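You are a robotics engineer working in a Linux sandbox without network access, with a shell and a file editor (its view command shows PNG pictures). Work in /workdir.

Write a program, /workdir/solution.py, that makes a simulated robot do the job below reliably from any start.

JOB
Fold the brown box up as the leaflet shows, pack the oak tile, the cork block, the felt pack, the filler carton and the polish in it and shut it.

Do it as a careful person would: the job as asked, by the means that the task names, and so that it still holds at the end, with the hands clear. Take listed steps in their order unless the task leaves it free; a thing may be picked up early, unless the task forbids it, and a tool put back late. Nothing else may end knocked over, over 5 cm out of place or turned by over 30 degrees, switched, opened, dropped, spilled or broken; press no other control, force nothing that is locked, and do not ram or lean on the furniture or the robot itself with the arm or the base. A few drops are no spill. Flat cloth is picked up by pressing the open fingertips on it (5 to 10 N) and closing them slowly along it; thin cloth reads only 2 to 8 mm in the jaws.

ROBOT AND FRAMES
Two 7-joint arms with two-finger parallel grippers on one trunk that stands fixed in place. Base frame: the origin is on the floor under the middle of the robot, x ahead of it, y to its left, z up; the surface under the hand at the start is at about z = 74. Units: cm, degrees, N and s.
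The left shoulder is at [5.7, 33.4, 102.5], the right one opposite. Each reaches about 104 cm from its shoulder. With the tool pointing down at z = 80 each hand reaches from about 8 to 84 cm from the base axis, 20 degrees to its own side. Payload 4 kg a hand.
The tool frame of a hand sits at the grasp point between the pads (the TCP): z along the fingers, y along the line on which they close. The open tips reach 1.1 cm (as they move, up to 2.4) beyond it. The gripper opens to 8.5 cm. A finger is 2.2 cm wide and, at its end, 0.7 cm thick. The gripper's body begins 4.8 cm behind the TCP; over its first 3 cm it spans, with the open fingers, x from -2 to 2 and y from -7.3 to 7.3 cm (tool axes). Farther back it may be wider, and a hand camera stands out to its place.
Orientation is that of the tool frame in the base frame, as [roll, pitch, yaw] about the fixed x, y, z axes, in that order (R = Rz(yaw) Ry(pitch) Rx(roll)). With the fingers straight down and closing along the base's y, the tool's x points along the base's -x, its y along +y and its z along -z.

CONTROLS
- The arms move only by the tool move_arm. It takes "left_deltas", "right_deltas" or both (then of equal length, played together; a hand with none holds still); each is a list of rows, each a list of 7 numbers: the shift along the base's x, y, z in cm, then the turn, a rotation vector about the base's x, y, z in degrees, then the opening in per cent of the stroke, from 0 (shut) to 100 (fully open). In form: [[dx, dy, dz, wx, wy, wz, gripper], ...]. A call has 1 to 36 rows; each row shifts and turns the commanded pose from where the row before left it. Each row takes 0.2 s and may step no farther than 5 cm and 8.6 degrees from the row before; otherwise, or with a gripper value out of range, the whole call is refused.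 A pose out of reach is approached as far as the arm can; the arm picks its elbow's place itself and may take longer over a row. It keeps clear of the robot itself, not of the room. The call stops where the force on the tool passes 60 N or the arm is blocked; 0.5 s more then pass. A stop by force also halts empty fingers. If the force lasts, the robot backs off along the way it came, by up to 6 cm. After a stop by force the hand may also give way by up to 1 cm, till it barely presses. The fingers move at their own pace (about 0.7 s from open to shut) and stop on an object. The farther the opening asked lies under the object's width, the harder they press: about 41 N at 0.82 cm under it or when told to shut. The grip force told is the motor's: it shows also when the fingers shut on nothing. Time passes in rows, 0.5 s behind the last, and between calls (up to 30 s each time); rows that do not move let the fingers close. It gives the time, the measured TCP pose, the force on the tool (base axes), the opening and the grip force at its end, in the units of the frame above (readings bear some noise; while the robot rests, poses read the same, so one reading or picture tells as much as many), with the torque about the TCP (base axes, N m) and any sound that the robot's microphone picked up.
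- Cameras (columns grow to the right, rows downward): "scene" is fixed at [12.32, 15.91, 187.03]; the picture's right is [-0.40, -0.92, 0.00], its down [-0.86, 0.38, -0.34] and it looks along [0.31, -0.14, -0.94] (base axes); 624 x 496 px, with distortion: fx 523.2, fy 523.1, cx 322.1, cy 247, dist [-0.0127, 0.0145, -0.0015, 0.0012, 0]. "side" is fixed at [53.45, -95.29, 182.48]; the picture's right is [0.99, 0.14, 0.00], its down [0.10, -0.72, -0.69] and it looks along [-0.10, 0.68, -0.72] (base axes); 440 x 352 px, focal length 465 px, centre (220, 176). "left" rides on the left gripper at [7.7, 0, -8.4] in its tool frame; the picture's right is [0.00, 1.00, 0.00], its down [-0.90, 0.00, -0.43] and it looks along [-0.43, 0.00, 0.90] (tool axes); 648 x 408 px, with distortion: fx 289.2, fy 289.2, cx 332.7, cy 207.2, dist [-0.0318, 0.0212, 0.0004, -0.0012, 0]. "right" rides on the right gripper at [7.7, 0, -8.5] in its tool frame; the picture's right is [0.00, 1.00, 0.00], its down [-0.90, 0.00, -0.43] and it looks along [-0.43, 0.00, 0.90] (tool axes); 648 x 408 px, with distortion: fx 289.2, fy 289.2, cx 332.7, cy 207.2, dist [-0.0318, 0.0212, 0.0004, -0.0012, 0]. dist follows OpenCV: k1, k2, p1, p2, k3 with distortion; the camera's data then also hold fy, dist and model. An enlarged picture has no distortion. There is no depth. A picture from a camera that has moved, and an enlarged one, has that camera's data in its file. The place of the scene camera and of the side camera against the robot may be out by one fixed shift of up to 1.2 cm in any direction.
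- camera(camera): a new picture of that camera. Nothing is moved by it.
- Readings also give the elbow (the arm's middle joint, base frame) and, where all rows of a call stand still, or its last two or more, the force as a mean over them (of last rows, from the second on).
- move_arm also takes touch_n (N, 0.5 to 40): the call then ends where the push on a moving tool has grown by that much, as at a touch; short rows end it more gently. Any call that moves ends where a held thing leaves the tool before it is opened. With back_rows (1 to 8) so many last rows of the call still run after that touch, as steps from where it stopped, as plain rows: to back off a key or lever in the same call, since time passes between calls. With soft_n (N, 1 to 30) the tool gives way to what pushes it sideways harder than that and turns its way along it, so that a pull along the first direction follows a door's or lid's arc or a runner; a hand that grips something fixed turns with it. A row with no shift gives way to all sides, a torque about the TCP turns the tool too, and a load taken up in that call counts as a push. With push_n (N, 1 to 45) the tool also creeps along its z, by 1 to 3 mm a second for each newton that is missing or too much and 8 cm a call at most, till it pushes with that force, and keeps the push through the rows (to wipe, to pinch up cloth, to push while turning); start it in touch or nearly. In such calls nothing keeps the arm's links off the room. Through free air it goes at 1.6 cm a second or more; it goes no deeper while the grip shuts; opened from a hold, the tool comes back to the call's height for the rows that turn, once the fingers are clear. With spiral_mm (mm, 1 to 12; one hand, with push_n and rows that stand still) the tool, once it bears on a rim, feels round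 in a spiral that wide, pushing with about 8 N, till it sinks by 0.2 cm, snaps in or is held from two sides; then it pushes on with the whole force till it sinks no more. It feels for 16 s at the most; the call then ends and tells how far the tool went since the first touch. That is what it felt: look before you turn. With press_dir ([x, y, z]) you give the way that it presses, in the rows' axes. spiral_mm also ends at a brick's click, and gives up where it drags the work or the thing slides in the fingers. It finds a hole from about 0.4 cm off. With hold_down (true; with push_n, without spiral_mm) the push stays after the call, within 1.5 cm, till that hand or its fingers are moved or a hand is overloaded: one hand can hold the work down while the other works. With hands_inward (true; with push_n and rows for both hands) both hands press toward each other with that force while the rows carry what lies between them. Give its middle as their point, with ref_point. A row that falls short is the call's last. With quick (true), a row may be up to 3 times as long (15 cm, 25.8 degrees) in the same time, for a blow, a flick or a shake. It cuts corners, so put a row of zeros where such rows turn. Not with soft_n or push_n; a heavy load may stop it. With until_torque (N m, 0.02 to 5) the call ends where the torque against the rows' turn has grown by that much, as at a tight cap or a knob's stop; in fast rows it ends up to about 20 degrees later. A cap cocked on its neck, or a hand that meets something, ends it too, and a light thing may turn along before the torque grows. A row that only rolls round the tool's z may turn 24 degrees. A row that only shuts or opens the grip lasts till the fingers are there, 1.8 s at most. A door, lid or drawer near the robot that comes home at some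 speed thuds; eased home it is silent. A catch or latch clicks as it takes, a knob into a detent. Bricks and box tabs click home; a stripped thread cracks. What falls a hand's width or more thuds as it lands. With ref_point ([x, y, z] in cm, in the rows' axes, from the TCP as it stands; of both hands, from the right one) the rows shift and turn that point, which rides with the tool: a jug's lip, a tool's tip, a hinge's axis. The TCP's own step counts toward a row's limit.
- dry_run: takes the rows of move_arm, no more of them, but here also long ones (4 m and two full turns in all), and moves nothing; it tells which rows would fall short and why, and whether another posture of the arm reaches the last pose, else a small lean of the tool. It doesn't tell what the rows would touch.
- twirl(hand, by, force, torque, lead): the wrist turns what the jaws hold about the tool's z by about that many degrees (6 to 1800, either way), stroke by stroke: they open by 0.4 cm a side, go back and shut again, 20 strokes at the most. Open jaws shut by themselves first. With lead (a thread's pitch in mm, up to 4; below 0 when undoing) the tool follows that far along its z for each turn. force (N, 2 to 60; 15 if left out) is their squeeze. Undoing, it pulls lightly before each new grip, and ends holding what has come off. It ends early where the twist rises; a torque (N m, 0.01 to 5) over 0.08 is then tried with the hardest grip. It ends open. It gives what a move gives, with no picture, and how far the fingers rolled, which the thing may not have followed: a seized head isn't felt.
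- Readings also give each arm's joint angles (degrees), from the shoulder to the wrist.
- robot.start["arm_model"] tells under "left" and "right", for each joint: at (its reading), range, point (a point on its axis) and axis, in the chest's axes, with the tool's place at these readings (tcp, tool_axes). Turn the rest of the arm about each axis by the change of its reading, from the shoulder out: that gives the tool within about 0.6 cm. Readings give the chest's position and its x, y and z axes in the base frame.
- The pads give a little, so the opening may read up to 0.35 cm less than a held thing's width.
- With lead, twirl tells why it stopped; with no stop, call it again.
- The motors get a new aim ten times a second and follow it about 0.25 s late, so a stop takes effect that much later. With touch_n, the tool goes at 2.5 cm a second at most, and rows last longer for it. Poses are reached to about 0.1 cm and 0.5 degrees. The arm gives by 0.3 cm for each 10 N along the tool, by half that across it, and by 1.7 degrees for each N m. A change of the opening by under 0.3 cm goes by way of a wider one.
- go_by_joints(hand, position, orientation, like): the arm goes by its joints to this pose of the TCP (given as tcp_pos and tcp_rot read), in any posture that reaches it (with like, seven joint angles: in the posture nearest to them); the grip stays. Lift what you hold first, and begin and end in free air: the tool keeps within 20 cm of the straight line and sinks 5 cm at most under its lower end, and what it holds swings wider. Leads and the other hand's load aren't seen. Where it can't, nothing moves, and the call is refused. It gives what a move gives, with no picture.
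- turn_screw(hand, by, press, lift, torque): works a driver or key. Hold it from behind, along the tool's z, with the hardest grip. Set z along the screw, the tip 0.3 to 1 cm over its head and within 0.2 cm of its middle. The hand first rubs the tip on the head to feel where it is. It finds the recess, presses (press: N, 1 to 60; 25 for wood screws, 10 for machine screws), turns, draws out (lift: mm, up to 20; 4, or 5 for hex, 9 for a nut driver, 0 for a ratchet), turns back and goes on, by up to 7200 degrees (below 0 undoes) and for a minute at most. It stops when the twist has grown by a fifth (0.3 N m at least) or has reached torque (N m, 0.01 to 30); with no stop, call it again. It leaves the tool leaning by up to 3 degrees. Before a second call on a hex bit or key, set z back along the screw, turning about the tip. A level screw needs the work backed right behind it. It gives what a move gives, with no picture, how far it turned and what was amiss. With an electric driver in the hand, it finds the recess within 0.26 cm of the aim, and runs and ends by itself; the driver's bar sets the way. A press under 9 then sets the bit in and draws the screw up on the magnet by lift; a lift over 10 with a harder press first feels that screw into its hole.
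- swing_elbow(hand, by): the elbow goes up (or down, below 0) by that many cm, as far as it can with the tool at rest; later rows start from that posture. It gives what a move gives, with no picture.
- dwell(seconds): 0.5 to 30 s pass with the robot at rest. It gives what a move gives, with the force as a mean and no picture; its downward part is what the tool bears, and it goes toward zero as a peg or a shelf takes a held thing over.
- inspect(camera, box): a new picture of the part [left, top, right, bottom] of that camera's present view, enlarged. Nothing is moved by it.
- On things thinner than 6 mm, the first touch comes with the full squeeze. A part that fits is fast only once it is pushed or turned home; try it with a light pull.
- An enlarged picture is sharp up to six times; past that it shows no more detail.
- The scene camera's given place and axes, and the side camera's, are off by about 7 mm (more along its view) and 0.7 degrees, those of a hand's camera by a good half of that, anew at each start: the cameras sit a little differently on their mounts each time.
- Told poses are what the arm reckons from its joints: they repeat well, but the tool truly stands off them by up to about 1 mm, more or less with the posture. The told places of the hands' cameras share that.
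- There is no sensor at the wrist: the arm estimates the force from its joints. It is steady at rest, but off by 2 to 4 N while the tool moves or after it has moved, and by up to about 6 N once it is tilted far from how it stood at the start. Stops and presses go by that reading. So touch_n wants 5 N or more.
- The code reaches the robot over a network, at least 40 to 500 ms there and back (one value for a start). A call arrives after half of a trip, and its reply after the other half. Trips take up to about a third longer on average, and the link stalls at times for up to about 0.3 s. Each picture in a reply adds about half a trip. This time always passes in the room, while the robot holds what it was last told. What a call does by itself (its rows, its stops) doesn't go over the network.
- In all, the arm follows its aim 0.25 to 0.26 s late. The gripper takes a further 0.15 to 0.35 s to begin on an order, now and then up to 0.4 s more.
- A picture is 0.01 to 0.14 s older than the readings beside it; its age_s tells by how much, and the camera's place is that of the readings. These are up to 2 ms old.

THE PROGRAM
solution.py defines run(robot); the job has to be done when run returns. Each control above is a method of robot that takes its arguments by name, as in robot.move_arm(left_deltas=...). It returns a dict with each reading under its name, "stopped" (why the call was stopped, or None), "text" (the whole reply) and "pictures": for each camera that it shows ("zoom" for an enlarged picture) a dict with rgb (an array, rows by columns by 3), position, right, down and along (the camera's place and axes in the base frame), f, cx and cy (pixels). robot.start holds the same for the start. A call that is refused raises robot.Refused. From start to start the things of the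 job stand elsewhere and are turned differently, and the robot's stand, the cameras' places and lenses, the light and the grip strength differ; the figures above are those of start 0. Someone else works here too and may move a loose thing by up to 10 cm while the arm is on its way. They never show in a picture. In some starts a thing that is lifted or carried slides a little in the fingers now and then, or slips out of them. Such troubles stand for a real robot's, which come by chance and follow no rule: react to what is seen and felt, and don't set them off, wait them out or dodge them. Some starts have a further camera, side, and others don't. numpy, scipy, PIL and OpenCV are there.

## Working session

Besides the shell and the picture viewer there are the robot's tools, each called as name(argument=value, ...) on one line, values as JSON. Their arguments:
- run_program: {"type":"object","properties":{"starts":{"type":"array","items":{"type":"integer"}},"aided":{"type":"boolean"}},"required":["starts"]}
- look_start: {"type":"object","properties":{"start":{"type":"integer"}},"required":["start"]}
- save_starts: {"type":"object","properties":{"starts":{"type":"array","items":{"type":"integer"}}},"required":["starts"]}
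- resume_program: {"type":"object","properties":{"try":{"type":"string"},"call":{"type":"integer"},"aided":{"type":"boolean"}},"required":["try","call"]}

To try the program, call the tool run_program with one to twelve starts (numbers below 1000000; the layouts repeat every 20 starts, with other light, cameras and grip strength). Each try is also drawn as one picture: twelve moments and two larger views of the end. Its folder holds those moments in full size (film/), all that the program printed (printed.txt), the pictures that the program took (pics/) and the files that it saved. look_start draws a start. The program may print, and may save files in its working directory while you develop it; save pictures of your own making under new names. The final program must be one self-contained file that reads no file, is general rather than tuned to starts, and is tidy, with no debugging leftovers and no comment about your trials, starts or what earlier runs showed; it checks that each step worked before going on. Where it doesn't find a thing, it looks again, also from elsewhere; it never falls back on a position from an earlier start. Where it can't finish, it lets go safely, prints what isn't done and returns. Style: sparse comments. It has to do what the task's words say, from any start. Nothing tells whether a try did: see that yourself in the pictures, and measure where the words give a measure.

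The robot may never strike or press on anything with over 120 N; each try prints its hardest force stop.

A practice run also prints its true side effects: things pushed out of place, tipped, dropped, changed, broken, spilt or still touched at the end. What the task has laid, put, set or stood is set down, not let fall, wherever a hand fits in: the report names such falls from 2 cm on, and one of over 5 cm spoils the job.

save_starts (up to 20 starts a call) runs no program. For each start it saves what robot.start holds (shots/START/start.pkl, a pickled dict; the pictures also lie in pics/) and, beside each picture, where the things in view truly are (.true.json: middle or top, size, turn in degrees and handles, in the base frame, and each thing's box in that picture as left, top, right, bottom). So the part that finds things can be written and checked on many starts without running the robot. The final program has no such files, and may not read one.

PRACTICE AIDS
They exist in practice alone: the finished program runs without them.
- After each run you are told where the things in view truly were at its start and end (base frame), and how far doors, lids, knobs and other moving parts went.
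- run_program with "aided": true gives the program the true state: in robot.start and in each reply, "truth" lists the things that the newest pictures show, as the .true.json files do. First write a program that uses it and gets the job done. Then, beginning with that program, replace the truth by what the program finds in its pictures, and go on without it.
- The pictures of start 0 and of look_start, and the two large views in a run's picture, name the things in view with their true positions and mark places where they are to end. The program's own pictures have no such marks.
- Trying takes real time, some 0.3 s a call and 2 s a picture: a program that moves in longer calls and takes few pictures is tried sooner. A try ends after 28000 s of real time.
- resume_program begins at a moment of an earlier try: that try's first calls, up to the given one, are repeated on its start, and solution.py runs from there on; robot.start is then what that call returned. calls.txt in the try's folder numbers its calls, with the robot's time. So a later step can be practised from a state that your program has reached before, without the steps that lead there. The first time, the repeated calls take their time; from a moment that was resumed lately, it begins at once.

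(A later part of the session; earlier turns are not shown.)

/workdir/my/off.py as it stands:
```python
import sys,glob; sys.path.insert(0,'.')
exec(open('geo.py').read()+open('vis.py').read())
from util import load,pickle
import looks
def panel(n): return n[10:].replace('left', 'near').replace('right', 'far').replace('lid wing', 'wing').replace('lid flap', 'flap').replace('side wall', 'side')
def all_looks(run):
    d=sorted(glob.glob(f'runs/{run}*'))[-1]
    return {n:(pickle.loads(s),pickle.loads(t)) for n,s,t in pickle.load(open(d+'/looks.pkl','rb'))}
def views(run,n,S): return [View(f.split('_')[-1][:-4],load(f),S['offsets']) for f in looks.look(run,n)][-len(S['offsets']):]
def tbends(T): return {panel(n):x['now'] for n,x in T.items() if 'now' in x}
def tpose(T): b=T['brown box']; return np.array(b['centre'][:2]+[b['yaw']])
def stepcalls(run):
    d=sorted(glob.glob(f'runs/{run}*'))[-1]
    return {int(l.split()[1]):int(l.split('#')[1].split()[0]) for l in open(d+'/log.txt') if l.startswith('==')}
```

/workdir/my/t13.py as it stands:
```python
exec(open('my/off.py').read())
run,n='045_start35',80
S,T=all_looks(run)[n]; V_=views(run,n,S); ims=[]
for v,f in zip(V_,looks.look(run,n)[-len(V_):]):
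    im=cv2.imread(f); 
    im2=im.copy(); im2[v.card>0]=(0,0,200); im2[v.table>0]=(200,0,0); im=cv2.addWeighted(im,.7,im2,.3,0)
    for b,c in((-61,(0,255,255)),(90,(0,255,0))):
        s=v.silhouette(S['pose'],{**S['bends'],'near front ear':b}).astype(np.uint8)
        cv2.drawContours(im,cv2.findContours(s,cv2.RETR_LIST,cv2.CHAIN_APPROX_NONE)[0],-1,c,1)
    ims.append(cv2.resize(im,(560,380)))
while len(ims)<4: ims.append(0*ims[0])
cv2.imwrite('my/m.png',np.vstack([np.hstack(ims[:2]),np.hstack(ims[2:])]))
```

```bash
cd /workdir; sed -n '/== 18/,$p' runs/046_start14/log.txt | cut -c1-170 | head -70
```

```text
== 18 check the packing #346 t648
== 19 shut the lid #346 t648
 plan l c12 [0,38.4,3.5]A(90;-0,35) sw-12 + r c43 [0,-10.9,9]A(-90;-0,-33) sw32 gap6.5
 #347 t658 travel l:[-0.1,38.3,3.4] F[0,-1,-1] r:[0,-11,9] F[-3,-1,0] 
 elbow left 29->-12.0 q[-53,46,-40,136,-38,12,-47]
 look #353 err[-0.2,-0,0.2]
 #354 t667 hold_down r:[0.1,-10.9,5.7] F[-1,-1,-1] 
 #355 t669 hold_down r:[-0,-11.1,4.9] F[-2,-2,19] 
 #356 t675 shut_lid l:[-0.1,7.1,7.3] F[0,2,3] bw=91 lid=59 
 #357 t678 shut_lid r:[0,-17.6,4.5] F[-1,2,-2] 
 #358 t680 shut_lid l:[-0.1,6.8,6.5] F[-1,-1,4] lid=77 
 #359 t681 shut_lid r:[0,-16.1,4.4] F[-2,0,-3] 
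 #360 t686 shut_lid l:[-0.1,6.9,6.9] F[1,9,12] r:[-0,-10.1,5.8] F[-2,-8,-1] box[0.1,-0.2,-0.2,0] lid=66 flap=106 
 #361 t687 shut_lid r:[-0,-10.3,5.1] F[-0,-10,22] lid=68 
 #362 t689 shut_lid l:[-0.1,-2.1,13.2] F[-1,-1,0] fw=90 lid=73 flap=99 
 #363 t691 shut_lid l:[-0.2,-3.3,10.4] F[-2,2,5] lid=76 
 #364 t692 shut_lid l:[-0.2,-3.5,9.8] F[-3,6,11] lid=78 
 #365 t694 shut_lid l:[-0.2,-3.6,9.5] F[-4,11,19] 
 #366 t695 shut_lid l:[-0.2,-3.7,9.2] F[-5,15,29] lid=80 flap=101 
STOP #367 stopped in row 1 (right hand): the force on the tool passed its limit at 60 N (the readings are from after the stop); the commanded pose is now the me
 #367 t696 shut_lid l:[-0.2,-3.8,7.9] F[-1,-1,-1] box[0.1,0.5,-0.2,0] lid=85 flap=90 
TROUBLE #367 stopped in row 1 (right hand): the force on the tool passed its limit at 60 N (the readings are from after the stop); the commanded pose is now the measured 
 #368 t698 let_go l:[-0.1,-2.1,10.5] F[0,-2,-1] 
 #369 t699 let_go r:[0.1,-10.7,8.1] F[-1,0,-2] 
 #370 t700 rise r:[0,-10.9,9] F[0,1,0] 
 look #374 err[-0,0,0.1] bw=30/87 lid=1/85 flap=32/90 Nbe=96/89
 plan l c24 [0,38.3,3.8]A(90;-0,35) sw-12 + r c54 [0,-10.9,9]A(-90;-0,-33) sw32 gap6.5
 #375 t704 travel l:[-0.1,11,13.9] F[-0,-1,-0] r:[0,-11.3,9] F[-1,-1,-1] box[0,-0,-0.1,0] bw=87 Nbe=89 
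 #376 t707 travel l:[-0,28,19] F[-1,-2,1] r:[-0,-11.2,9] F[-2,-2,-0] 
 #377 t709 travel l:[0,38.3,3.9] F[0,-0,-1] r:[0,-11.1,9] F[-1,0,0] 
 look #381 err[-0.1,0.1,0] bw=30/87 lid=1/85 flap=32/90 Nbe=96/89
 #382 t714 hold_down r:[0,-11.1,5.7] F[-2,-0,1] 
 #383 t715 hold_down r:[0.1,-11.2,4.8] F[-2,-1,17] 
 #384 t722 shut_lid l:[0,6.9,7.3] F[-0,-0,1] 
 #385 t725 shut_lid r:[0.1,-17.8,4.5] F[-1,0,-1] 
 #386 t726 shut_lid l:[-0.1,6.9,6.3] F[-0,-1,1] 
 #387 t727 shut_lid r:[0.1,-16.3,4.5] F[-1,-1,-1] 
 #388 t732 shut_lid l:[-0.2,6.4,6.5] F[1,0,1] r:[0.2,-9.9,5.9] F[-2,-3,0] box[0.1,0.8,-0,0] 
TROUBLE #388 the finger has missed the flap
 #389 t734 let_go l:[-0.2,8.2,9] F[1,-2,-1] 
 #390 t735 let_go r:[0.3,-10.1,8.8] F[-1,1,-4] 
 look #394 err[-0,0.1,0] bw=30/87 lid=1/85 flap=32/90 Nbe=96/89
 plan l c36 [0,38.3,3.9]A(90;-0,35) sw-12 + r c62 [0,-10.9,9]A(-90;-12,-33) sw32 gap6.5
 #395 t739 travel l:[-0.2,21.1,16.2] F[-1,-1,0] r:[0.2,-11.1,8.9] F[-2,-1,-1] box[0,-0.1,-0,0] 
 #396 t741 travel l:[-0.1,38.2,19.1] F[0,-1,-0] r:[0.2,-11.2,9] F[-3,-0,1] 
 #397 t743 travel l:[-0.1,38.2,4] F[1,-1,-1] r:[0.2,-11.2,9] F[-2,1,1] 
 look #401 err[-0.1,0.1,-0] bw=30/87 lid=1/85 flap=32/90 Nbe=96/89
 #402 t746 hold_down r:[0.1,-11.2,5.9] F[-1,-1,0] 
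 #403 t748 hold_down r:[0,-11.3,4.7] F[-2,-3,13] 
 #404 t754 shut_lid l:[-0.1,6.9,7.4] F[-0,-2,-0] 
 #405 t757 shut_lid r:[0.1,-17.8,4.5] F[-2,1,-1] 
 #406 t759 shut_lid l:[-0.2,6.8,6.4] F[0,-2,-1] 
 #407 t760 shut_lid r:[0,-16.3,4.5] F[-2,1,-1] 
 #408 t765 shut_lid l:[-0.3,6.3,6.6] F[-1,-0,-0] r:[0.1,-9.9,6] F[-1,2,-1] box[0.1,0.7,0,0] 
TROUBLE #408 the finger has missed the flap
 #409 t766 let_go l:[-0.5,8.1,9.2] F[1,-1,-1] 
 #410 t767 let_go r:[-0.4,-10.2,8.9] F[-3,-0,-1] 
 look #414 err[-0.1,0,-0.3] bw=30/87 lid=0/85 flap=32/90 Nbe=96/89
 plan l c51 [-3,38.3,3.6]A(90;-0,35) sw-12 + r c60 [-1.5,-10.9,9]A(-90;-12,-33) sw32 gap6.5
 #415 t773 travel l:[6.2,19.6,16.9] F[1,-1,0] r:[-0.7,-11.1,9] F[-2,0,-1] box[0,-0.1,0.3,0] 
 #416 t774 travel l:[1.5,35.2,19] F[0,-2,-1] r:[-1.2,-11.2,9.1] F[-1,-2,0] 
 #417 t776 travel l:[-3.2,38.2,3.8] F[-0,-0,-0] r:[-1.3,-11.2,9.1] F[-1,-0,-0] 
 look #421 err[-0.1,0.1,-0.4] bw=30/87 lid=0/85 flap=32/90 Nbe=96/89
 #422 t780 hold_down r:[-1.3,-11.2,5.9] F[-1,1,-1] 
 #423 t782 hold_down r:[-1.4,-11.3,4.7] F[1,0,15] 
 #424 t788 shut_lid l:[-3.2,7,7.5] F[-0,-3,-1] 
 #425 t791 shut_lid r:[-1.3,-17.9,4.5] F[-1,-1,-2] 
 #426 t793 shut_lid l:[-3.2,6.8,6.4] F[-0,-1,0] 
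 #427 t794 shut_lid r:[-1.4,-16.4,4.5] F[-0,1,-2] 
 #428 t799 shut_lid l:[-3.3,6.4,6.6] F[-0,-2,-1] r:[-1.3,-9.9,6] F[-0,-1,-0] box[0.2,0.7,-0.6,0] 
```

```bash
cd /workdir && sed -n '/== 1 /,/== 2 /p' runs/046_start17/log.txt | cut -c1-150 | head -70; echo; sed -n '/== 7 /,/== 9 /p' runs/046_start12/log.txt | cut -c1-150 | head -45
```

```text
== 1 fold the near side up #6 t10
 plan r c1 [-16.8,0,7]A(-180;-0,-0) sw32 + l c4 [5,2,9]A(0;8,8) sw32 gap6.8
 #7 t31 travel l:[4.9,2,9] F[-1,0,-1] r:[-16.8,-0,6.9] F[0,3,3] box[0.1,0.1,-0.6,0] 
 look #11 err[-0.1,-0.1,0.5] cor[-0.6,-1.1,-6.7] no-oak
 #12 t35 hold_down l:[5,1.9,1.4] F[-2,-0,0] r:[-16.9,-0,0.7] F[0,2,2] 
 #13 t37 hold_down l:[5,2,0.5] F[3,1,37] r:[-16.8,-0.1,-0] F[-0,0,10] 
 #14 t39 lift_edge r:[-16,0,-0] F[-19,0,12] 
 #15 t43 lift_edge r:[-14.7,-0,3.3] F[-21,3,11] box[0.2,0,0.5,0] Ns=43 
 #16 t46 fold_panel r:[-8.1,0,2.5] F[-12,0,20] Nbe=-16 Ns=144 Nfe=-16 
 #17 t47 press_on r:[-7.8,0,2.1] F[-10,1,21] Nbe=-36 Ns=150 Nfe=-36 
 #18 t48 press_on r:[-7.6,0,1.6] F[-6,1,12] Nbe=-70 Ns=159 Nfe=-70 
 #20 t56 fold_panel r:[-13.5,0,3.7] F[-0,2,2] Nbe=-41 Ns=94 Nfe=-41 
 #21 t57 rise l:[5,2.1,9] F[-2,0,-1] r:[-13.4,-0,8.9] F[-1,2,1] 
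 look #25 err[-0.1,-0.1,-0.3] Ns=69/94 Nfe=0/-41 Nbe=0/-41 cor[-0.6,-1,-1.4] no-oak
TROUBLE #25 the near side is bent by only 69 degrees
 #26 t62 let_go l:[5.4,2.5,12] F[-2,-1,-1] 
 #27 t63 let_go r:[-13.3,0,11.8] F[-1,3,1] 
 look #31 err[-0.1,-0.1,-0.3] Ns=69/94 Nfe=0/-41 Nbe=0/-41 cor[-0.6,-1,-1.4] no-oak no-cor
 plan r c2 [-16.8,3.5,7]A(-180;-0,-7) sw32 + l c1 [5,5.5,9]A(0;8,-0) sw32 gap7.1
 #32 t68 travel l:[5,5.5,9] F[-1,0,-0] r:[-16.8,3.5,6.9] F[-0,2,0] 
 look #36 err[-0.1,-0.1,-0.4] Ns=69/94 Nfe=0/-41 Nbe=0/-41 cor[-0.6,-1,-1.4] no-oak no-cor
 #37 t72 hold_down l:[5,5.5,1.3] F[-1,0,-0] 
 #38 t74 hold_down l:[4.9,5.6,0.5] F[2,3,41] 
 #39 t78 fold_panel r:[-7.8,4.2,2] F[-6,1,9] Nbe=-51 Ns=152 Nfe=-51 
 #41 t87 fold_panel r:[-13.5,4.1,3.8] F[-1,2,2] Nbe=-41 Ns=94 Nfe=-41 
 #42 t89 rise l:[4.9,5.6,9.1] F[-2,0,0] r:[-13.4,4.1,9] F[-0,2,1] 
 look #46 err[-0.1,-0.1,-0.4] Ns=69/94 Nfe=0/-41 Nbe=0/-41 cor[-0.6,-1,-1.4] no-oak no-cor
TROUBLE #46 the near side is bent by only 69 degrees
 #47 t94 let_go l:[5.3,5.6,12.1] F[-2,1,-1] 
 #48 t95 let_go r:[-13.3,3.7,11.8] F[-0,2,1] 
 look #52 err[-0.1,-0.1,-0.4] Ns=69/94 Nfe=0/-41 Nbe=0/-41 cor[-0.5,-0.2,2.3] no-oak
 plan r c2 [-16.8,-3.5,7]A(-180;-0,7) sw32 + l c5 [5,-1.5,9]A(0;8,16) sw32 gap6.6
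 #53 t100 travel l:[5,-1.5,9.1] F[-1,-1,-0] r:[-16.8,-3.5,7] F[-0,3,2] 
 look #57 err[-0.1,-0.1,-0.3] Ns=69/94 Nfe=0/-41 Nbe=0/-41 cor[-1,-0.5,2.3] no-oak
 #58 t104 hold_down l:[5,-1.5,1.4] F[-1,0,-0] box[0.1,0.1,0.3,0] 
 #59 t106 hold_down l:[4.9,-1.5,0.6] F[2,3,37] 
 #60 t110 fold_panel r:[-7.7,-4.3,2.1] F[-4,3,8] Nbe=-51 Ns=152 Nfe=-51 
 #62 t119 fold_panel r:[-13.4,-4.2,3.8] F[0,4,0] Nbe=-41 Ns=94 Nfe=-41 
 #63 t121 rise l:[4.9,-1.5,9] F[-2,-0,-1] r:[-13.3,-4.3,8.9] F[-0,2,2] 
 look #67 err[-0.2,-0.2,-0.3] Ns=69/94 Nfe=0/-41 Nbe=0/-41 cor[-1,-0.5,-0.1] no-oak
TROUBLE #67 the near side is bent by only 69 degrees
 #68 t125 let_go l:[5.3,-0.7,11.9] F[-1,-1,-1] 
 #69 t126 let_go r:[-13.1,-4,11.9] F[-1,2,1] 
 look #73 err[-0.1,-0.2,-0.3] Ns=69/94 Nfe=0/-41 Nbe=0/-41 cor[-0.8,-0.5,5.3] no-oak
 plan r c6 [-16.8,7,7]A(-180;-0,-14) sw32 + l c1 [5,8,9]A(0;-0,8) sw32 gap6.1
 #74 t132 travel l:[4.9,8,9.1] F[-1,0,-0] r:[-16.7,7,7] F[1,4,2] 
 look #78 err[-0.1,-0.1,-0.4] Ns=69/94 Nfe=0/-41 Nbe=0/-41 cor[-0.6,-0.4,1.3]
 #79 t136 hold_down l:[5,7.9,1.2] F[-2,-1,0] 
 #80 t138 hold_down l:[4.9,8.1,0.4] F[5,3,42] 
 #81 t142 fold_panel r:[-7.7,7.7,2.2] F[-3,3,7] Nbe=-50 Ns=151 Nfe=-50 
 #83 t151 fold_panel r:[-13.4,7.6,4] F[-0,2,2] Nbe=-41 Ns=94 Nfe=-41 
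 #84 t152 rise l:[4.9,8.1,9] F[-2,-0,-1] r:[-13.2,7.6,9] F[-1,3,2] 
 look #88 err[-0.1,-0.1,-0.3] Nfe=0/-41 Nbe=0/-41 cor[-0.6,-0.4,1.6]
== 2 fold the far side up #88 t152

== 7 raise the front wall #105 t207
 plan r c2 [0,-23,9]A(-90;-0,-0) sw32 + l c3 [0,6,9]A(90;-0,8) sw32 gap7.2
 #106 t214 travel l:[0.2,6,9] F[0,2,0] r:[0.1,-23.1,9] F[0,-0,1] 
 elbow right 17->32.0 q[-3,47,-20,75,17,61,-100]
 look #111 err[0.1,0.2,0] Fbe=91/94 oak[-0,-0.5,0.7]
 #112 t218 hold_down l:[0.1,5.9,1.2] F[-1,-0,-1] r:[-0,-22.6,0.8] F[0,-1,1] 
 #113 t220 hold_down l:[0.1,6,0.4] F[2,6,38] r:[-0,-22.6,-0] F[-1,-2,8] 
 #114 t222 lift_edge r:[0.1,-22.1,0] F[-1,-13,8] 
 #115 t226 lift_edge r:[0,-19.6,5.7] F[2,-7,2] fw=12 wt=33 iw=14 
 #117 t232 raise_front r:[0.1,-22.5,0.1] F[-0,-2,0] fw=1 wt=14 iw=-1 
 #119 t242 raise_front r:[0.2,-6.3,4.8] F[0,-5,8] Nfe=97 fw=91 wt=84 iw=15 Ffe=98 Fs=89 
 #120 t243 rise r:[0.1,-6.3,12] F[-0,0,1] Ns=89 fw=50 wt=46 iw=4 Ffe=92 
 #121 t244 rise l:[0.2,6,9] F[-0,3,-0] Nfe=94 
 look #125 err[0.1,0.1,-0] wt=49/46 iw=0/4 oak[-0,-0.5,0.7] no-oak no-cor
== 8 lock the front wall #125 t244
 plan r c3 [0,-18.9,11.5]A(0;-0,-0) sw32 + l c1 [0,6,9]A(90;-0,8) sw32 gap6.4
 #126 t252 travel l:[0.1,6,9] F[1,3,-0] r:[0,-18.9,11.5] F[-0,-0,1] w5.75/0 
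 elbow right 47->32.0 q[-14,56,-58,73,46,75,-33]
 look #131 err[0.1,-0,-0.1] wt=50/46 iw=0/4 oak[-0,-0.5,-0.3] no-cor
 #132 t257 hold_down l:[0.1,6,1.2] F[1,3,1] r:[0,-18.9,7.3] F[-1,-1,1] w5.75/0 box[-0.1,0,0.1,0] 
 #133 t259 hold_down l:[0.2,6,0.4] F[2,6,42] 
 #134 t261 persist r:[-0,-15.6,7.4] F[0,-1,2] w5.75/0 fw=60 wt=50 
 #135 t262 persist r:[0,-12.9,7.4] F[0,-3,2] w5.75/0 fw=75 wt=54 
 #136 t263 persist r:[0,-11.2,6.4] F[-0,-1,3] w5.75/0 fw=83 wt=66 iw=6 
 #137 t264 persist r:[0,-10.2,4.8] F[1,-1,3] w5.81/0 fw=91 wt=81 iw=9 
 #138 t265 persist r:[0.1,-9.8,2.9] F[1,1,8] w5.91/2 wt=98 iw=21 
 #139 t267 persist r:[0,-9.1,2.1] F[1,2,6] w4.29/2 iw=41 
 #140 t268 persist r:[0.1,-9.3,1.6] F[-3,1,14] w3.40/23 Nfe=92 iw=58 Ffe=91 
 #141 t269 persist r:[0.1,-9.9,2] F[-4,2,15] w2.08/31 Nfe=90 fw=89 iw=62 
 #142 t271 persist r:[0.1,-9.9,2] F[1,9,9] w2.05/30 wt=96 
 #143 t272 persist r:[0.1,-10,2] F[2,14,5] w2.00/30 iw=65 
 #144 t273 persist r:[-0,-10.5,2] F[2,14,2] w2.00/28 box[-0.2,-0.6,0.1,0] wt=94 
 #145 t275 persist r:[-0.1,-10.1,0.9] F[-0,2,1] w3.00/1 wt=96 iw=58 
 #146 t276 persist r:[-0,-10.3,7] F[0,-2,0] w2.97/0 fw=52 wt=56 iw=36 
 #147 t277 lock_front r:[-0,-10.5,6.9] F[-2,-3,4] w0.92/33 fw=54 iw=34 
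 #148 t280 lock_front r:[-0,-11.2,4.8] F[1,-10,23] w0.97/33 fw=31 wt=92 
 #149 t284 lock_front r:[-0,-11.1,4.8] F[0,-10,32] w0.97/33 Nfe=93 Ffe=94 
 #150 t288 lock_front r:[-0,-11,4.8] F[2,-9,42] w0.84/33 fw=34 
 #151 t289 rise l:[0.2,5.5,9.1] F[-1,0,0] r:[0,-11,9] F[0,-1,1] w0.35/28 box[-0.1,1.6,0.1,3] fw=36 wt=46 iw=30 
 MOVED #155 err[0.3,0.2,0.7] wt=94/46 iw=85/30 Ns=84/91 Nfe=90/94 oak[-0,-0.5,-0.3]
TROUBLE #155 the front wall is bent by only 38 degrees
 #156 t295 let_go r:[-0.3,-12.7,9] F[-0,-2,0] w1.59/0 box[-0.4,-0.1,-0.7,0] 
 #157 t296 let_go r:[-0.3,-12.7,11.9] F[-1,-1,1] w1.59/0 
 #158 t297 let_go l:[0.1,4.3,11.9] F[-1,3,-2] 
 look #162 err[0.2,-0.1,-0.2] wt=95/46 iw=86/30 Nfe=90/94 oak[-0,-0.5,0.7]
```

```bash
cd /workdir && for s in 4 11 12 13 16 17 18; do echo -- $s; sed -n '/== 19/,$p' runs/046_start$s/log.txt | grep "plan\|shut_lid" | sed -n '1p;6,15p' | cut -c1-130 | sed 's/ shut_lid//; s/ t[0-9]* / /'; done
```

```text
-- 4
 plan l c17 [1.6,38.5,3.9]A(90;-18,35) sw32 + r c52 [0,-10.9,9]A(-90;-0,-33) sw-12 gap6.5
 #373 l:[0.6,6.9,6.9] F[-2,10,10] r:[0,-10.1,5.9] F[-2,-6,2] box[0.1,-0.3,0.5,0] lid=65 flap=106 
 #374 r:[0,-10.3,5.2] F[-1,-6,22] lid=67 flap=105 
 #375 l:[0.6,-2.2,13.4] F[0,-2,0] lid=73 flap=99 
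 #376 l:[0.6,-3.2,10.3] F[0,1,6] lid=76 
 #377 l:[0.6,-3.4,9.8] F[-3,3,12] lid=77 
 #378 l:[0.6,-3.5,9.5] F[-7,7,21] flap=101 
 #379 l:[0.6,-3.6,9.2] F[-12,9,29] lid=80 
 #380 l:[0.6,-3.7,8.9] F[-13,9,32] 
 #381 r:[0,-13.5,6.1] F[-1,2,1] box[0.1,-0,0.5,0] lid=89 Fw=93 flap=89 
 #382 l:[0.6,-4.7,5.7] F[-1,-2,1] lid=93 flap=86 
-- 11
 plan l c4 [0,38.3,3.6]A(90;-0,35) sw32 + r c43 [0,-10.9,9]A(-90;-0,-33) sw32 gap6.5
 #353 l:[-0.1,6.8,6.8] F[-0,11,10] r:[-0,-10.2,5.8] F[-1,-8,1] box[0.2,-0.1,0.6,0] bw=89 lid=70 flap=103 
 #354 r:[0,-10.3,5.1] F[1,-8,20] bw=87 lid=74 flap=101 
 #355 l:[-0.1,-2.3,13.3] F[1,2,1] lid=76 
 #356 l:[-0.2,-3.4,10.3] F[-2,4,4] 
 #357 l:[-0.1,-3.5,9.9] F[-3,8,10] lid=77 
 #358 l:[-0.2,-3.7,9.5] F[-5,14,18] 
 #359 l:[-0.2,-3.7,9.2] F[-9,19,28] lid=80 
 #360 l:[-0.1,-3.8,9.1] F[-10,20,31] 
 #361 r:[0.1,-13.4,6.1] F[0,1,-1] box[0.1,0.1,-0.4,0] lid=89 flap=89 
 #362 l:[-0.2,-4.6,5.7] F[-0,2,0] lid=93 flap=87 
-- 12
 plan l c4 [0,38.4,3.5]A(90;-0,35) sw32 + r c43 [0,-10.9,9]A(-90;-0,-33) sw32 gap6.5
 #400 l:[0,6.8,6.9] F[-0,13,10] r:[-0.2,-10.3,5.7] F[-1,-11,3] box[0,-0.3,-0.1,0] lid=68 flap=104 
 #401 r:[-0.1,-10.4,5.1] F[-1,-11,25] lid=71 
 #402 l:[0,-2.1,13.3] F[2,2,-1] lid=75 flap=99 fw=90 
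 #403 l:[-0,-3.3,10.3] F[2,5,4] 
 #404 l:[-0,-3.5,9.7] F[1,9,6] lid=78 
 #405 l:[0,-3.6,9.4] F[-3,12,17] 
 #406 l:[0,-3.7,9.1] F[-5,19,28] lid=80 flap=101 
 #407 l:[0,-3.7,8.8] F[-6,18,32] 
 #408 r:[-0.3,-13.6,6.1] F[-0,1,1] lid=89 flap=89 
 #409 l:[0.1,-4.6,5.6] F[2,1,1] lid=93 flap=86 
-- 13
 plan l c11 [1.3,38.5,3.4]A(90;-12,35) sw32 + r c43 [0,-10.9,9]A(-90;-0,-33) sw32 gap6.5
 #367 l:[0.6,6.8,6.8] F[-2,10,11] r:[0,-10.3,5.7] F[-2,-10,2] box[0.1,-0,0.5,0] lid=72 bw=89 Fbe=90 flap=102 
 #368 r:[0,-10.3,5.1] F[-1,-9,23] lid=76 bw=87 flap=100 
 #369 l:[0.7,-2.2,13.3] F[0,-1,2] 
 #370 l:[0.6,-3.4,10] F[-0,1,2] 
 #371 l:[0.6,-3.5,9.7] F[-3,4,8] lid=78 
 #372 l:[0.7,-3.6,9.4] F[-7,8,15] 
 #373 l:[0.7,-3.7,9.1] F[-11,10,24] lid=80 
 #374 l:[0.7,-3.8,9] F[-12,11,27] 
 #375 r:[-0,-13.3,6.1] F[-2,3,2] lid=90 flap=89 
 #376 l:[0.5,-4.7,5.6] F[1,-0,-0] lid=94 flap=86 
-- 16
 plan l c4 [0,38.4,3.4]A(90;-0,35) sw32 + r c43 [0,-10.9,9]A(-90;-0,-33) sw32 gap6.5
 #408 l:[-0,6.9,6.9] F[-0,9,14] r:[-0,-10.2,5.7] F[-1,-10,1] box[0,-0.1,-0.1,0] lid=68 flap=104 
 #409 r:[-0,-10.3,5.1] F[1,-9,23] lid=70 flap=102 
 #410 l:[0,-2.2,13.2] F[1,1,1] lid=75 flap=97 
 #411 l:[-0,-3.2,10.2] F[2,2,4] 
 #412 l:[-0.1,-3.5,9.4] F[0,4,6] lid=79 flap=100 
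 #413 l:[-0.1,-3.7,9] F[-1,7,15] lid=81 
 #414 l:[-0.1,-3.8,8] F[0,6,15] lid=84 
 #415 l:[-0.1,-3.8,7.9] F[-2,9,22] 
 #416 r:[-0,-13.4,6] F[-0,0,0] lid=89 flap=89 
 #417 l:[-0.1,-4.5,5.6] F[2,-1,2] lid=93 flap=86 
-- 17
 plan l c12 [0,38,4.8]A(90;-0,35) sw-12 + r c43 [0,-10.9,9]A(-90;-0,-33) sw32 gap6.5
 #451 l:[0,6.9,6.7] F[-4,10,10] r:[0,-10.4,5.8] F[-2,-8,2] box[0.2,-0,-0.2,0] lid=75 flap=101 
 #452 r:[0,-10.4,5.1] F[1,-7,24] bw=87 lid=79 flap=99 
 #453 l:[-0,-2.1,13.2] F[-2,-2,-1] 
 #454 l:[-0.1,-3.4,10.1] F[-1,-0,0] 
 #455 l:[-0.1,-3.6,9.4] F[-2,0,4] 
 #456 l:[-0,-3.8,8.5] F[-1,1,3] lid=83 
 #457 l:[-0,-3.9,8] F[-3,5,12] 
 #458 l:[-0,-3.9,7.9] F[-5,8,18] lid=85 
 #459 r:[0.1,-13.3,6] F[-3,4,2] lid=90 flap=89 
 #460 l:[-0.1,-4.6,5.6] F[-1,-0,-1] lid=94 flap=86 
-- 18
 plan l c6 [1,38.4,3.7]A(90;-6,35) sw32 + r c52 [0,-10.9,9]A(-90;-0,-33) sw-12 gap6.5
 #370 l:[0.6,6.9,6.9] F[-1,10,15] r:[0.1,-10.2,5.8] F[2,-11,-0] lid=68 flap=104 
 #371 r:[0,-10.3,5.2] F[3,-9,23] lid=71 bw=89 flap=103 
 #372 l:[0.7,-2,13.3] F[1,0,2] lid=74 flap=99 fw=90 
 #373 l:[0.5,-3.3,10.4] F[1,4,5] 
 #374 l:[0.5,-3.5,9.9] F[-1,6,12] lid=78 
 #375 l:[0.6,-3.6,9.5] F[-5,9,22] flap=101 
 #376 l:[0.6,-3.7,9.1] F[-7,11,32] lid=80 
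 #377 l:[0.7,-3.8,8] F[-4,9,20] lid=84 
 #378 r:[0.2,-13.4,6.1] F[1,3,-1] lid=89 flap=90 
 #379 l:[0.6,-4.6,5.7] F[0,1,2] Nw=90 lid=93 flap=86 
```

View /workdir/runs/046_start14/film.png

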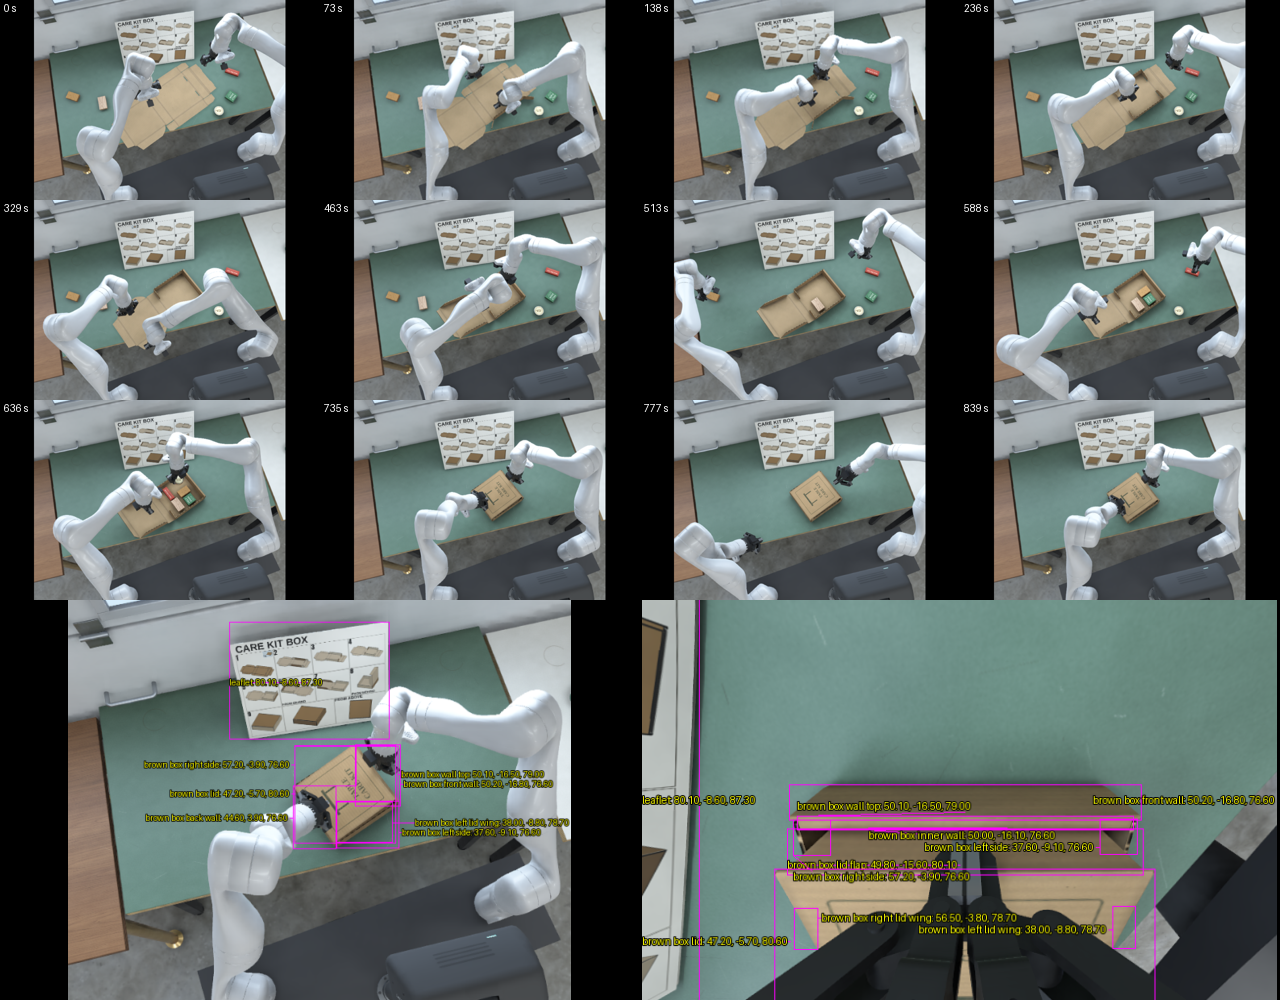

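```bash
cd /workdir && for s in 046_start4 046_start11 046_start13 046_start14 046_start16 046_start17 046_start18 044_start0 044_start1 044_start2; do echo -- $s; sed -n '/== 7/,/== 8/p' runs/$s/log.txt | grep "raise_front\|rise" | sed -n '2,3p' | cut -c1-130 | sed 's/ raise_front//; s/ t[0-9]* / /;s/[NF][fs]e*=[0-9]* //g' | tr '\n' ' '; echo; sed -n '/== 8/,/== 9/p' runs/$s/log.txt | grep "plan\|persist" | sed -n '5,9p' | cut -c1-130 | sed 's/ #[0-9]* t[0-9]* persist//'; done; sed -n '/== 8/,/== 9/p' runs/046_start12/log.txt | tail -22 | cut -c1-110
```

```text
-- 046_start4
 #132 r:[-0.1,-6.2,5] F[-0,-3,14] iw=29 wt=69 fw=91   #133 rise r:[-0.3,-6,11.8] F[-0,3,1] iw=12 wt=37 fw=51  
 r:[-0.3,-9.9,4.7] F[0,2,6] w5.88/1 iw=22 wt=69 
 r:[-0.3,-9.7,2.6] F[1,5,6] w5.96/2 iw=25 wt=97 Ns=90 Nfe=93 
 r:[-0.2,-9,2] F[-1,3,7] w4.24/2 iw=40 wt=98 
 r:[-0.2,-9.5,1] F[0,-2,8] w2.88/4 iw=56 Nfe=92 
 r:[-0.3,-10.5,1.2] F[-1,-4,9] w0.92/43 iw=110 Ffe=90 wt=70 Nfe=90 
-- 046_start11
 #117 r:[5.6,-6.2,4.5] F[-1,-1,5] iw=11 wt=92 fw=91   #118 rise r:[5.5,-6.2,11.9] F[-0,0,-1] iw=1 wt=52 fw=50  
 r:[-0.1,-10,4.7] F[1,1,3] w5.82/0 iw=6 wt=86 fw=88 
 r:[-0.1,-9.9,2.7] F[0,2,8] w5.92/3 iw=24 wt=98 
 r:[-0.1,-9.3,1.9] F[0,3,5] w4.13/1 iw=42 Ffe=91 
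 r:[-0.2,-9.4,1] F[1,3,4] w2.82/2 iw=57 
 r:[-0.2,-10.4,1.1] F[-0,-0,3] w0.93/37 iw=110 wt=70 fw=90 Nfe=90 
-- 046_start13
 #119 r:[2.5,-6.3,4.7] F[-2,-2,9] iw=16 wt=85 fw=91   #120 rise r:[2.6,-6.2,12] F[-2,4,-0] iw=4 wt=46 fw=51  
 r:[-0,-10,4.8] F[-1,1,4] w5.89/1 iw=9 wt=80 fw=90 
 r:[-0,-9.8,2.9] F[-2,3,9] w5.97/2 iw=19 wt=98 
 r:[-0,-9.2,2.1] F[-2,4,6] w4.13/2 iw=36 
 r:[-0,-9.4,1.2] F[-1,2,5] w2.89/2 iw=54 Ffe=91 
 r:[-0,-10.3,1.3] F[-3,1,9] w1.25/34 iw=105 wt=70 Nfe=90 Ffe=90 
-- 046_start14
 #117 r:[-0,-6.4,4.6] F[-0,-2,6] iw=19 wt=84 fw=91   #118 rise r:[0,-6.4,12] F[1,2,-1] iw=7 wt=46 fw=51  
 r:[0.1,-10.1,4.7] F[-1,-1,1] w5.80/0 iw=12 wt=79 fw=91 
 r:[0.1,-10,2.7] F[-2,3,4] w5.96/2 iw=23 wt=98 
 r:[0.1,-9.2,2.1] F[-2,5,4] w4.25/2 iw=41 
 r:[0.1,-9.4,1.4] F[1,3,11] w3.56/12 iw=58 Nfe=92 Ffe=91 
 r:[0.2,-9.9,1.5] F[-0,0,1] w2.20/26 box[0.1,-0.1,0.6,0] iw=65 wt=95 fw=89 Nfe=90 
-- 046_start16
 #130 r:[8.5,-6.2,4.8] F[-2,-2,8] iw=10 wt=90 fw=88   #131 rise r:[8.5,-6.3,12] F[0,-1,1] iw=1 wt=51 fw=48  
 r:[-0.1,-10.2,4.7] F[-0,-0,3] w5.83/0 iw=6 wt=87 fw=88 
 r:[-0,-10,2.7] F[-2,1,8] w6.01/3 iw=23 wt=98 fw=90 
 r:[-0,-9.3,2] F[0,1,5] w4.03/1 iw=39 Nfe=92 
 r:[-0,-9.5,1] F[-0,2,4] w2.88/2 iw=55 
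 r:[-0.1,-10.1,1.1] F[-1,2,0] w2.02/29 iw=81 wt=84 Nfe=90 Ffe=90 
-- 046_start17
 #182 r:[-0,-6.3,4.6] F[0,1,7] iw=15 fw=91 wt=86   #183 rise r:[-0.1,-6.3,11.9] F[-2,3,0] iw=4 fw=51 wt=47  
 r:[0,-10.1,4.8] F[1,3,4] w5.84/1 iw=9 fw=90 wt=81 
 r:[0,-9.9,2.8] F[-3,5,8] w5.96/3 iw=21 wt=98 
 r:[0,-9.2,2] F[-2,5,8] w4.24/2 iw=42 
 r:[-0,-9.4,1.2] F[-0,4,6] w2.88/2 Nfe=92 iw=54 
 r:[-0.1,-10.3,1.2] F[-4,-2,8] w1.16/30 Nfe=90 iw=107 wt=70 Ffe=90 
-- 046_start18
 #118 r:[0,-6.3,4.6] F[2,-3,6] wt=72 iw=32 fw=91   #119 rise r:[-0,-6.2,12] F[0,1,-2] wt=39 iw=14 fw=50  
 r:[-0,-10.1,4.8] F[2,-2,5] w5.84/0 wt=68 iw=23 fw=91 
 r:[-0,-10,2.8] F[3,2,6] w6.00/1 wt=92 iw=28 Ns=90 
 r:[-0,-9.1,2.1] F[2,2,5] w4.24/1 wt=98 iw=38 
 r:[-0,-9.8,1.3] F[2,-3,7] w2.48/13 iw=60 Nfe=91 Ffe=91 
 r:[-0.1,-10,1.1] F[0,3,-1] w2.16/23 wt=89 iw=73 fw=89 Nfe=90 Ffe=90 
-- 044_start0
 #132 r:[0.1,-6.5,3.8] F[-1,0,6] iw=20 wt=98 fw=91   #133 rise r:[0.2,-6.5,12] F[-0,-1,-2] iw=7 wt=55 fw=51  
 r:[-0.1,-10.2,4.7] F[-0,-1,2] w5.80/0 iw=12 wt=88 fw=83 
 r:[0,-9.8,2.9] F[0,2,7] w5.92/3 iw=38 wt=84 
 r:[-0,-9.5,1.9] F[1,-0,1] w4.04/1 iw=42 wt=96 fw=88 Ffe=90 Nfe=90 
 r:[-0,-9.6,1.2] F[1,-1,4] w2.92/2 iw=55 
 r:[-0.1,-10.6,1.3] F[-2,-4,5] w0.92/41 iw=110 wt=71 fw=90 
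-- 044_start1
 #118 r:[0,-6.4,3.6] F[1,-1,8] iw=22 wt=98 fw=91   #119 rise r:[0,-6.4,12.1] F[1,-2,-2] iw=9 wt=55 fw=51  
 r:[-0,-10.1,4.8] F[2,-4,1] w5.81/0 iw=13 wt=84 fw=84 
 r:[-0,-9.9,2.8] F[1,0,6] w5.97/3 iw=36 wt=87 fw=86 
 r:[-0,-9.3,1.9] F[0,-1,3] w3.99/0 iw=39 wt=97 fw=88 Ffe=90 Nfe=90 
 r:[-0,-9.5,1.2] F[1,-1,4] w2.97/2 iw=54 
 r:[-0.1,-9.8,1] F[3,5,-1] w2.31/22 iw=67 wt=93 
-- 044_start2
 #125 r:[0,-6.5,3.6] F[1,1,6] iw=23 wt=98 fw=91   #126 rise r:[-0,-6.6,12] F[-3,1,-1] iw=10 wt=55 fw=50  
 r:[0.1,-10.2,4.8] F[1,-0,-0] w5.83/1 iw=14 wt=84 fw=83 
 r:[0.1,-10,2.7] F[-2,1,6] w5.98/2 iw=41 fw=85 
 r:[0,-9.3,1.9] F[1,-0,2] w4.07/1 wt=97 fw=88 Ffe=90 
 r:[-0,-9.5,1] F[1,3,0] w2.88/2 iw=56 
 r:[-0.1,-10,1] F[1,6,1] w1.84/30 iw=89 wt=79 
 elbow right 55->32.0 q[-31,68,-60,73,16,62,-2]
 look #168 err[0.1,0.1,-0.1] wt=94/46 iw=85/30 Nfe=90/94 oak[-0,-0.5,-0.3] no-cor
 #169 t308 hold_down l:[0.1,6,1.3] F[0,1,2] r:[0,-16.9,3.1] F[0,-1,0] w8.53/0 box[-0.1,-0.1,0.1,0] 
 #170 t310 hold_down l:[0.1,6,0.4] F[-0,5,39] 
 #171 t312 persist r:[0,-15,2.6] F[-1,-1,-1] w8.53/0 fw=44 wt=55 iw=34 
 #172 t313 persist r:[0.1,-11.9,2.6] F[-0,-2,1] w8.53/0 fw=62 wt=61 iw=36 
 #173 t314 persist r:[0.1,-10.7,2.9] F[-1,-1,-1] w8.53/0 fw=49 wt=57 
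 #174 t315 persist r:[0.1,-9.9,4.1] F[0,-1,-0] w7.53/0 
 #175 t316 persist r:[0.1,-9,4.8] F[1,-2,-2] w6.08/1 fw=74 
 #176 t317 persist r:[-0,-9,4.2] F[-2,-2,-0] w5.00/1 fw=80 wt=61 
 #177 t319 persist r:[0.1,-9.2,3.4] F[0,-4,2] w4.43/3 wt=74 iw=45 Ffe=92 
 #178 t320 persist r:[0.1,-9.3,2] F[-1,1,4] w4.08/1 Nfe=90 fw=87 wt=83 iw=55 Ffe=90 Fs=91 
 #179 t321 persist r:[0.1,-9.5,1] F[1,2,0] w2.83/2 fw=89 wt=93 iw=62 
 #180 t323 persist r:[-0,-10.5,1.2] F[-1,-2,0] w0.92/33 wt=71 iw=109 
 #181 t324 persist r:[0.1,-10.3,1] F[-1,0,1] w3.00/0 wt=79 iw=100 
 #182 t325 persist r:[-0,-10.4,7] F[-1,1,1] w3.00/0 
 #183 t326 lock_front r:[0,-10.2,6.7] F[-1,-0,2] 
SOUND #184 click, click
 #184 t329 lock_front r:[0,-10.1,5.1] F[1,-1,25] wt=93 iw=86 
 #185 t331 rise l:[0.3,6,9] F[0,2,-3] r:[0.1,-10.2,9] F[-0,-0,0] 
 look #189 err[0.1,0.2,-0.2] Nbe=95/92 oak[-0,-0.5,-0.3] no-oak no-cor
== 9 fold the near wing up #189 t331
```

```bash
cd /workdir && sed -i "s/run,n='045_start35',80/run,n='046_start17',25/; s/for b,c in((-61,/for b,c in((69,/; s/(90,(0,255,0))/(94,(0,255,0))/; s/'near front ear':b/'near side':b/" my/t13.py && python3 my/t13.py
```

```text
(no output)
```

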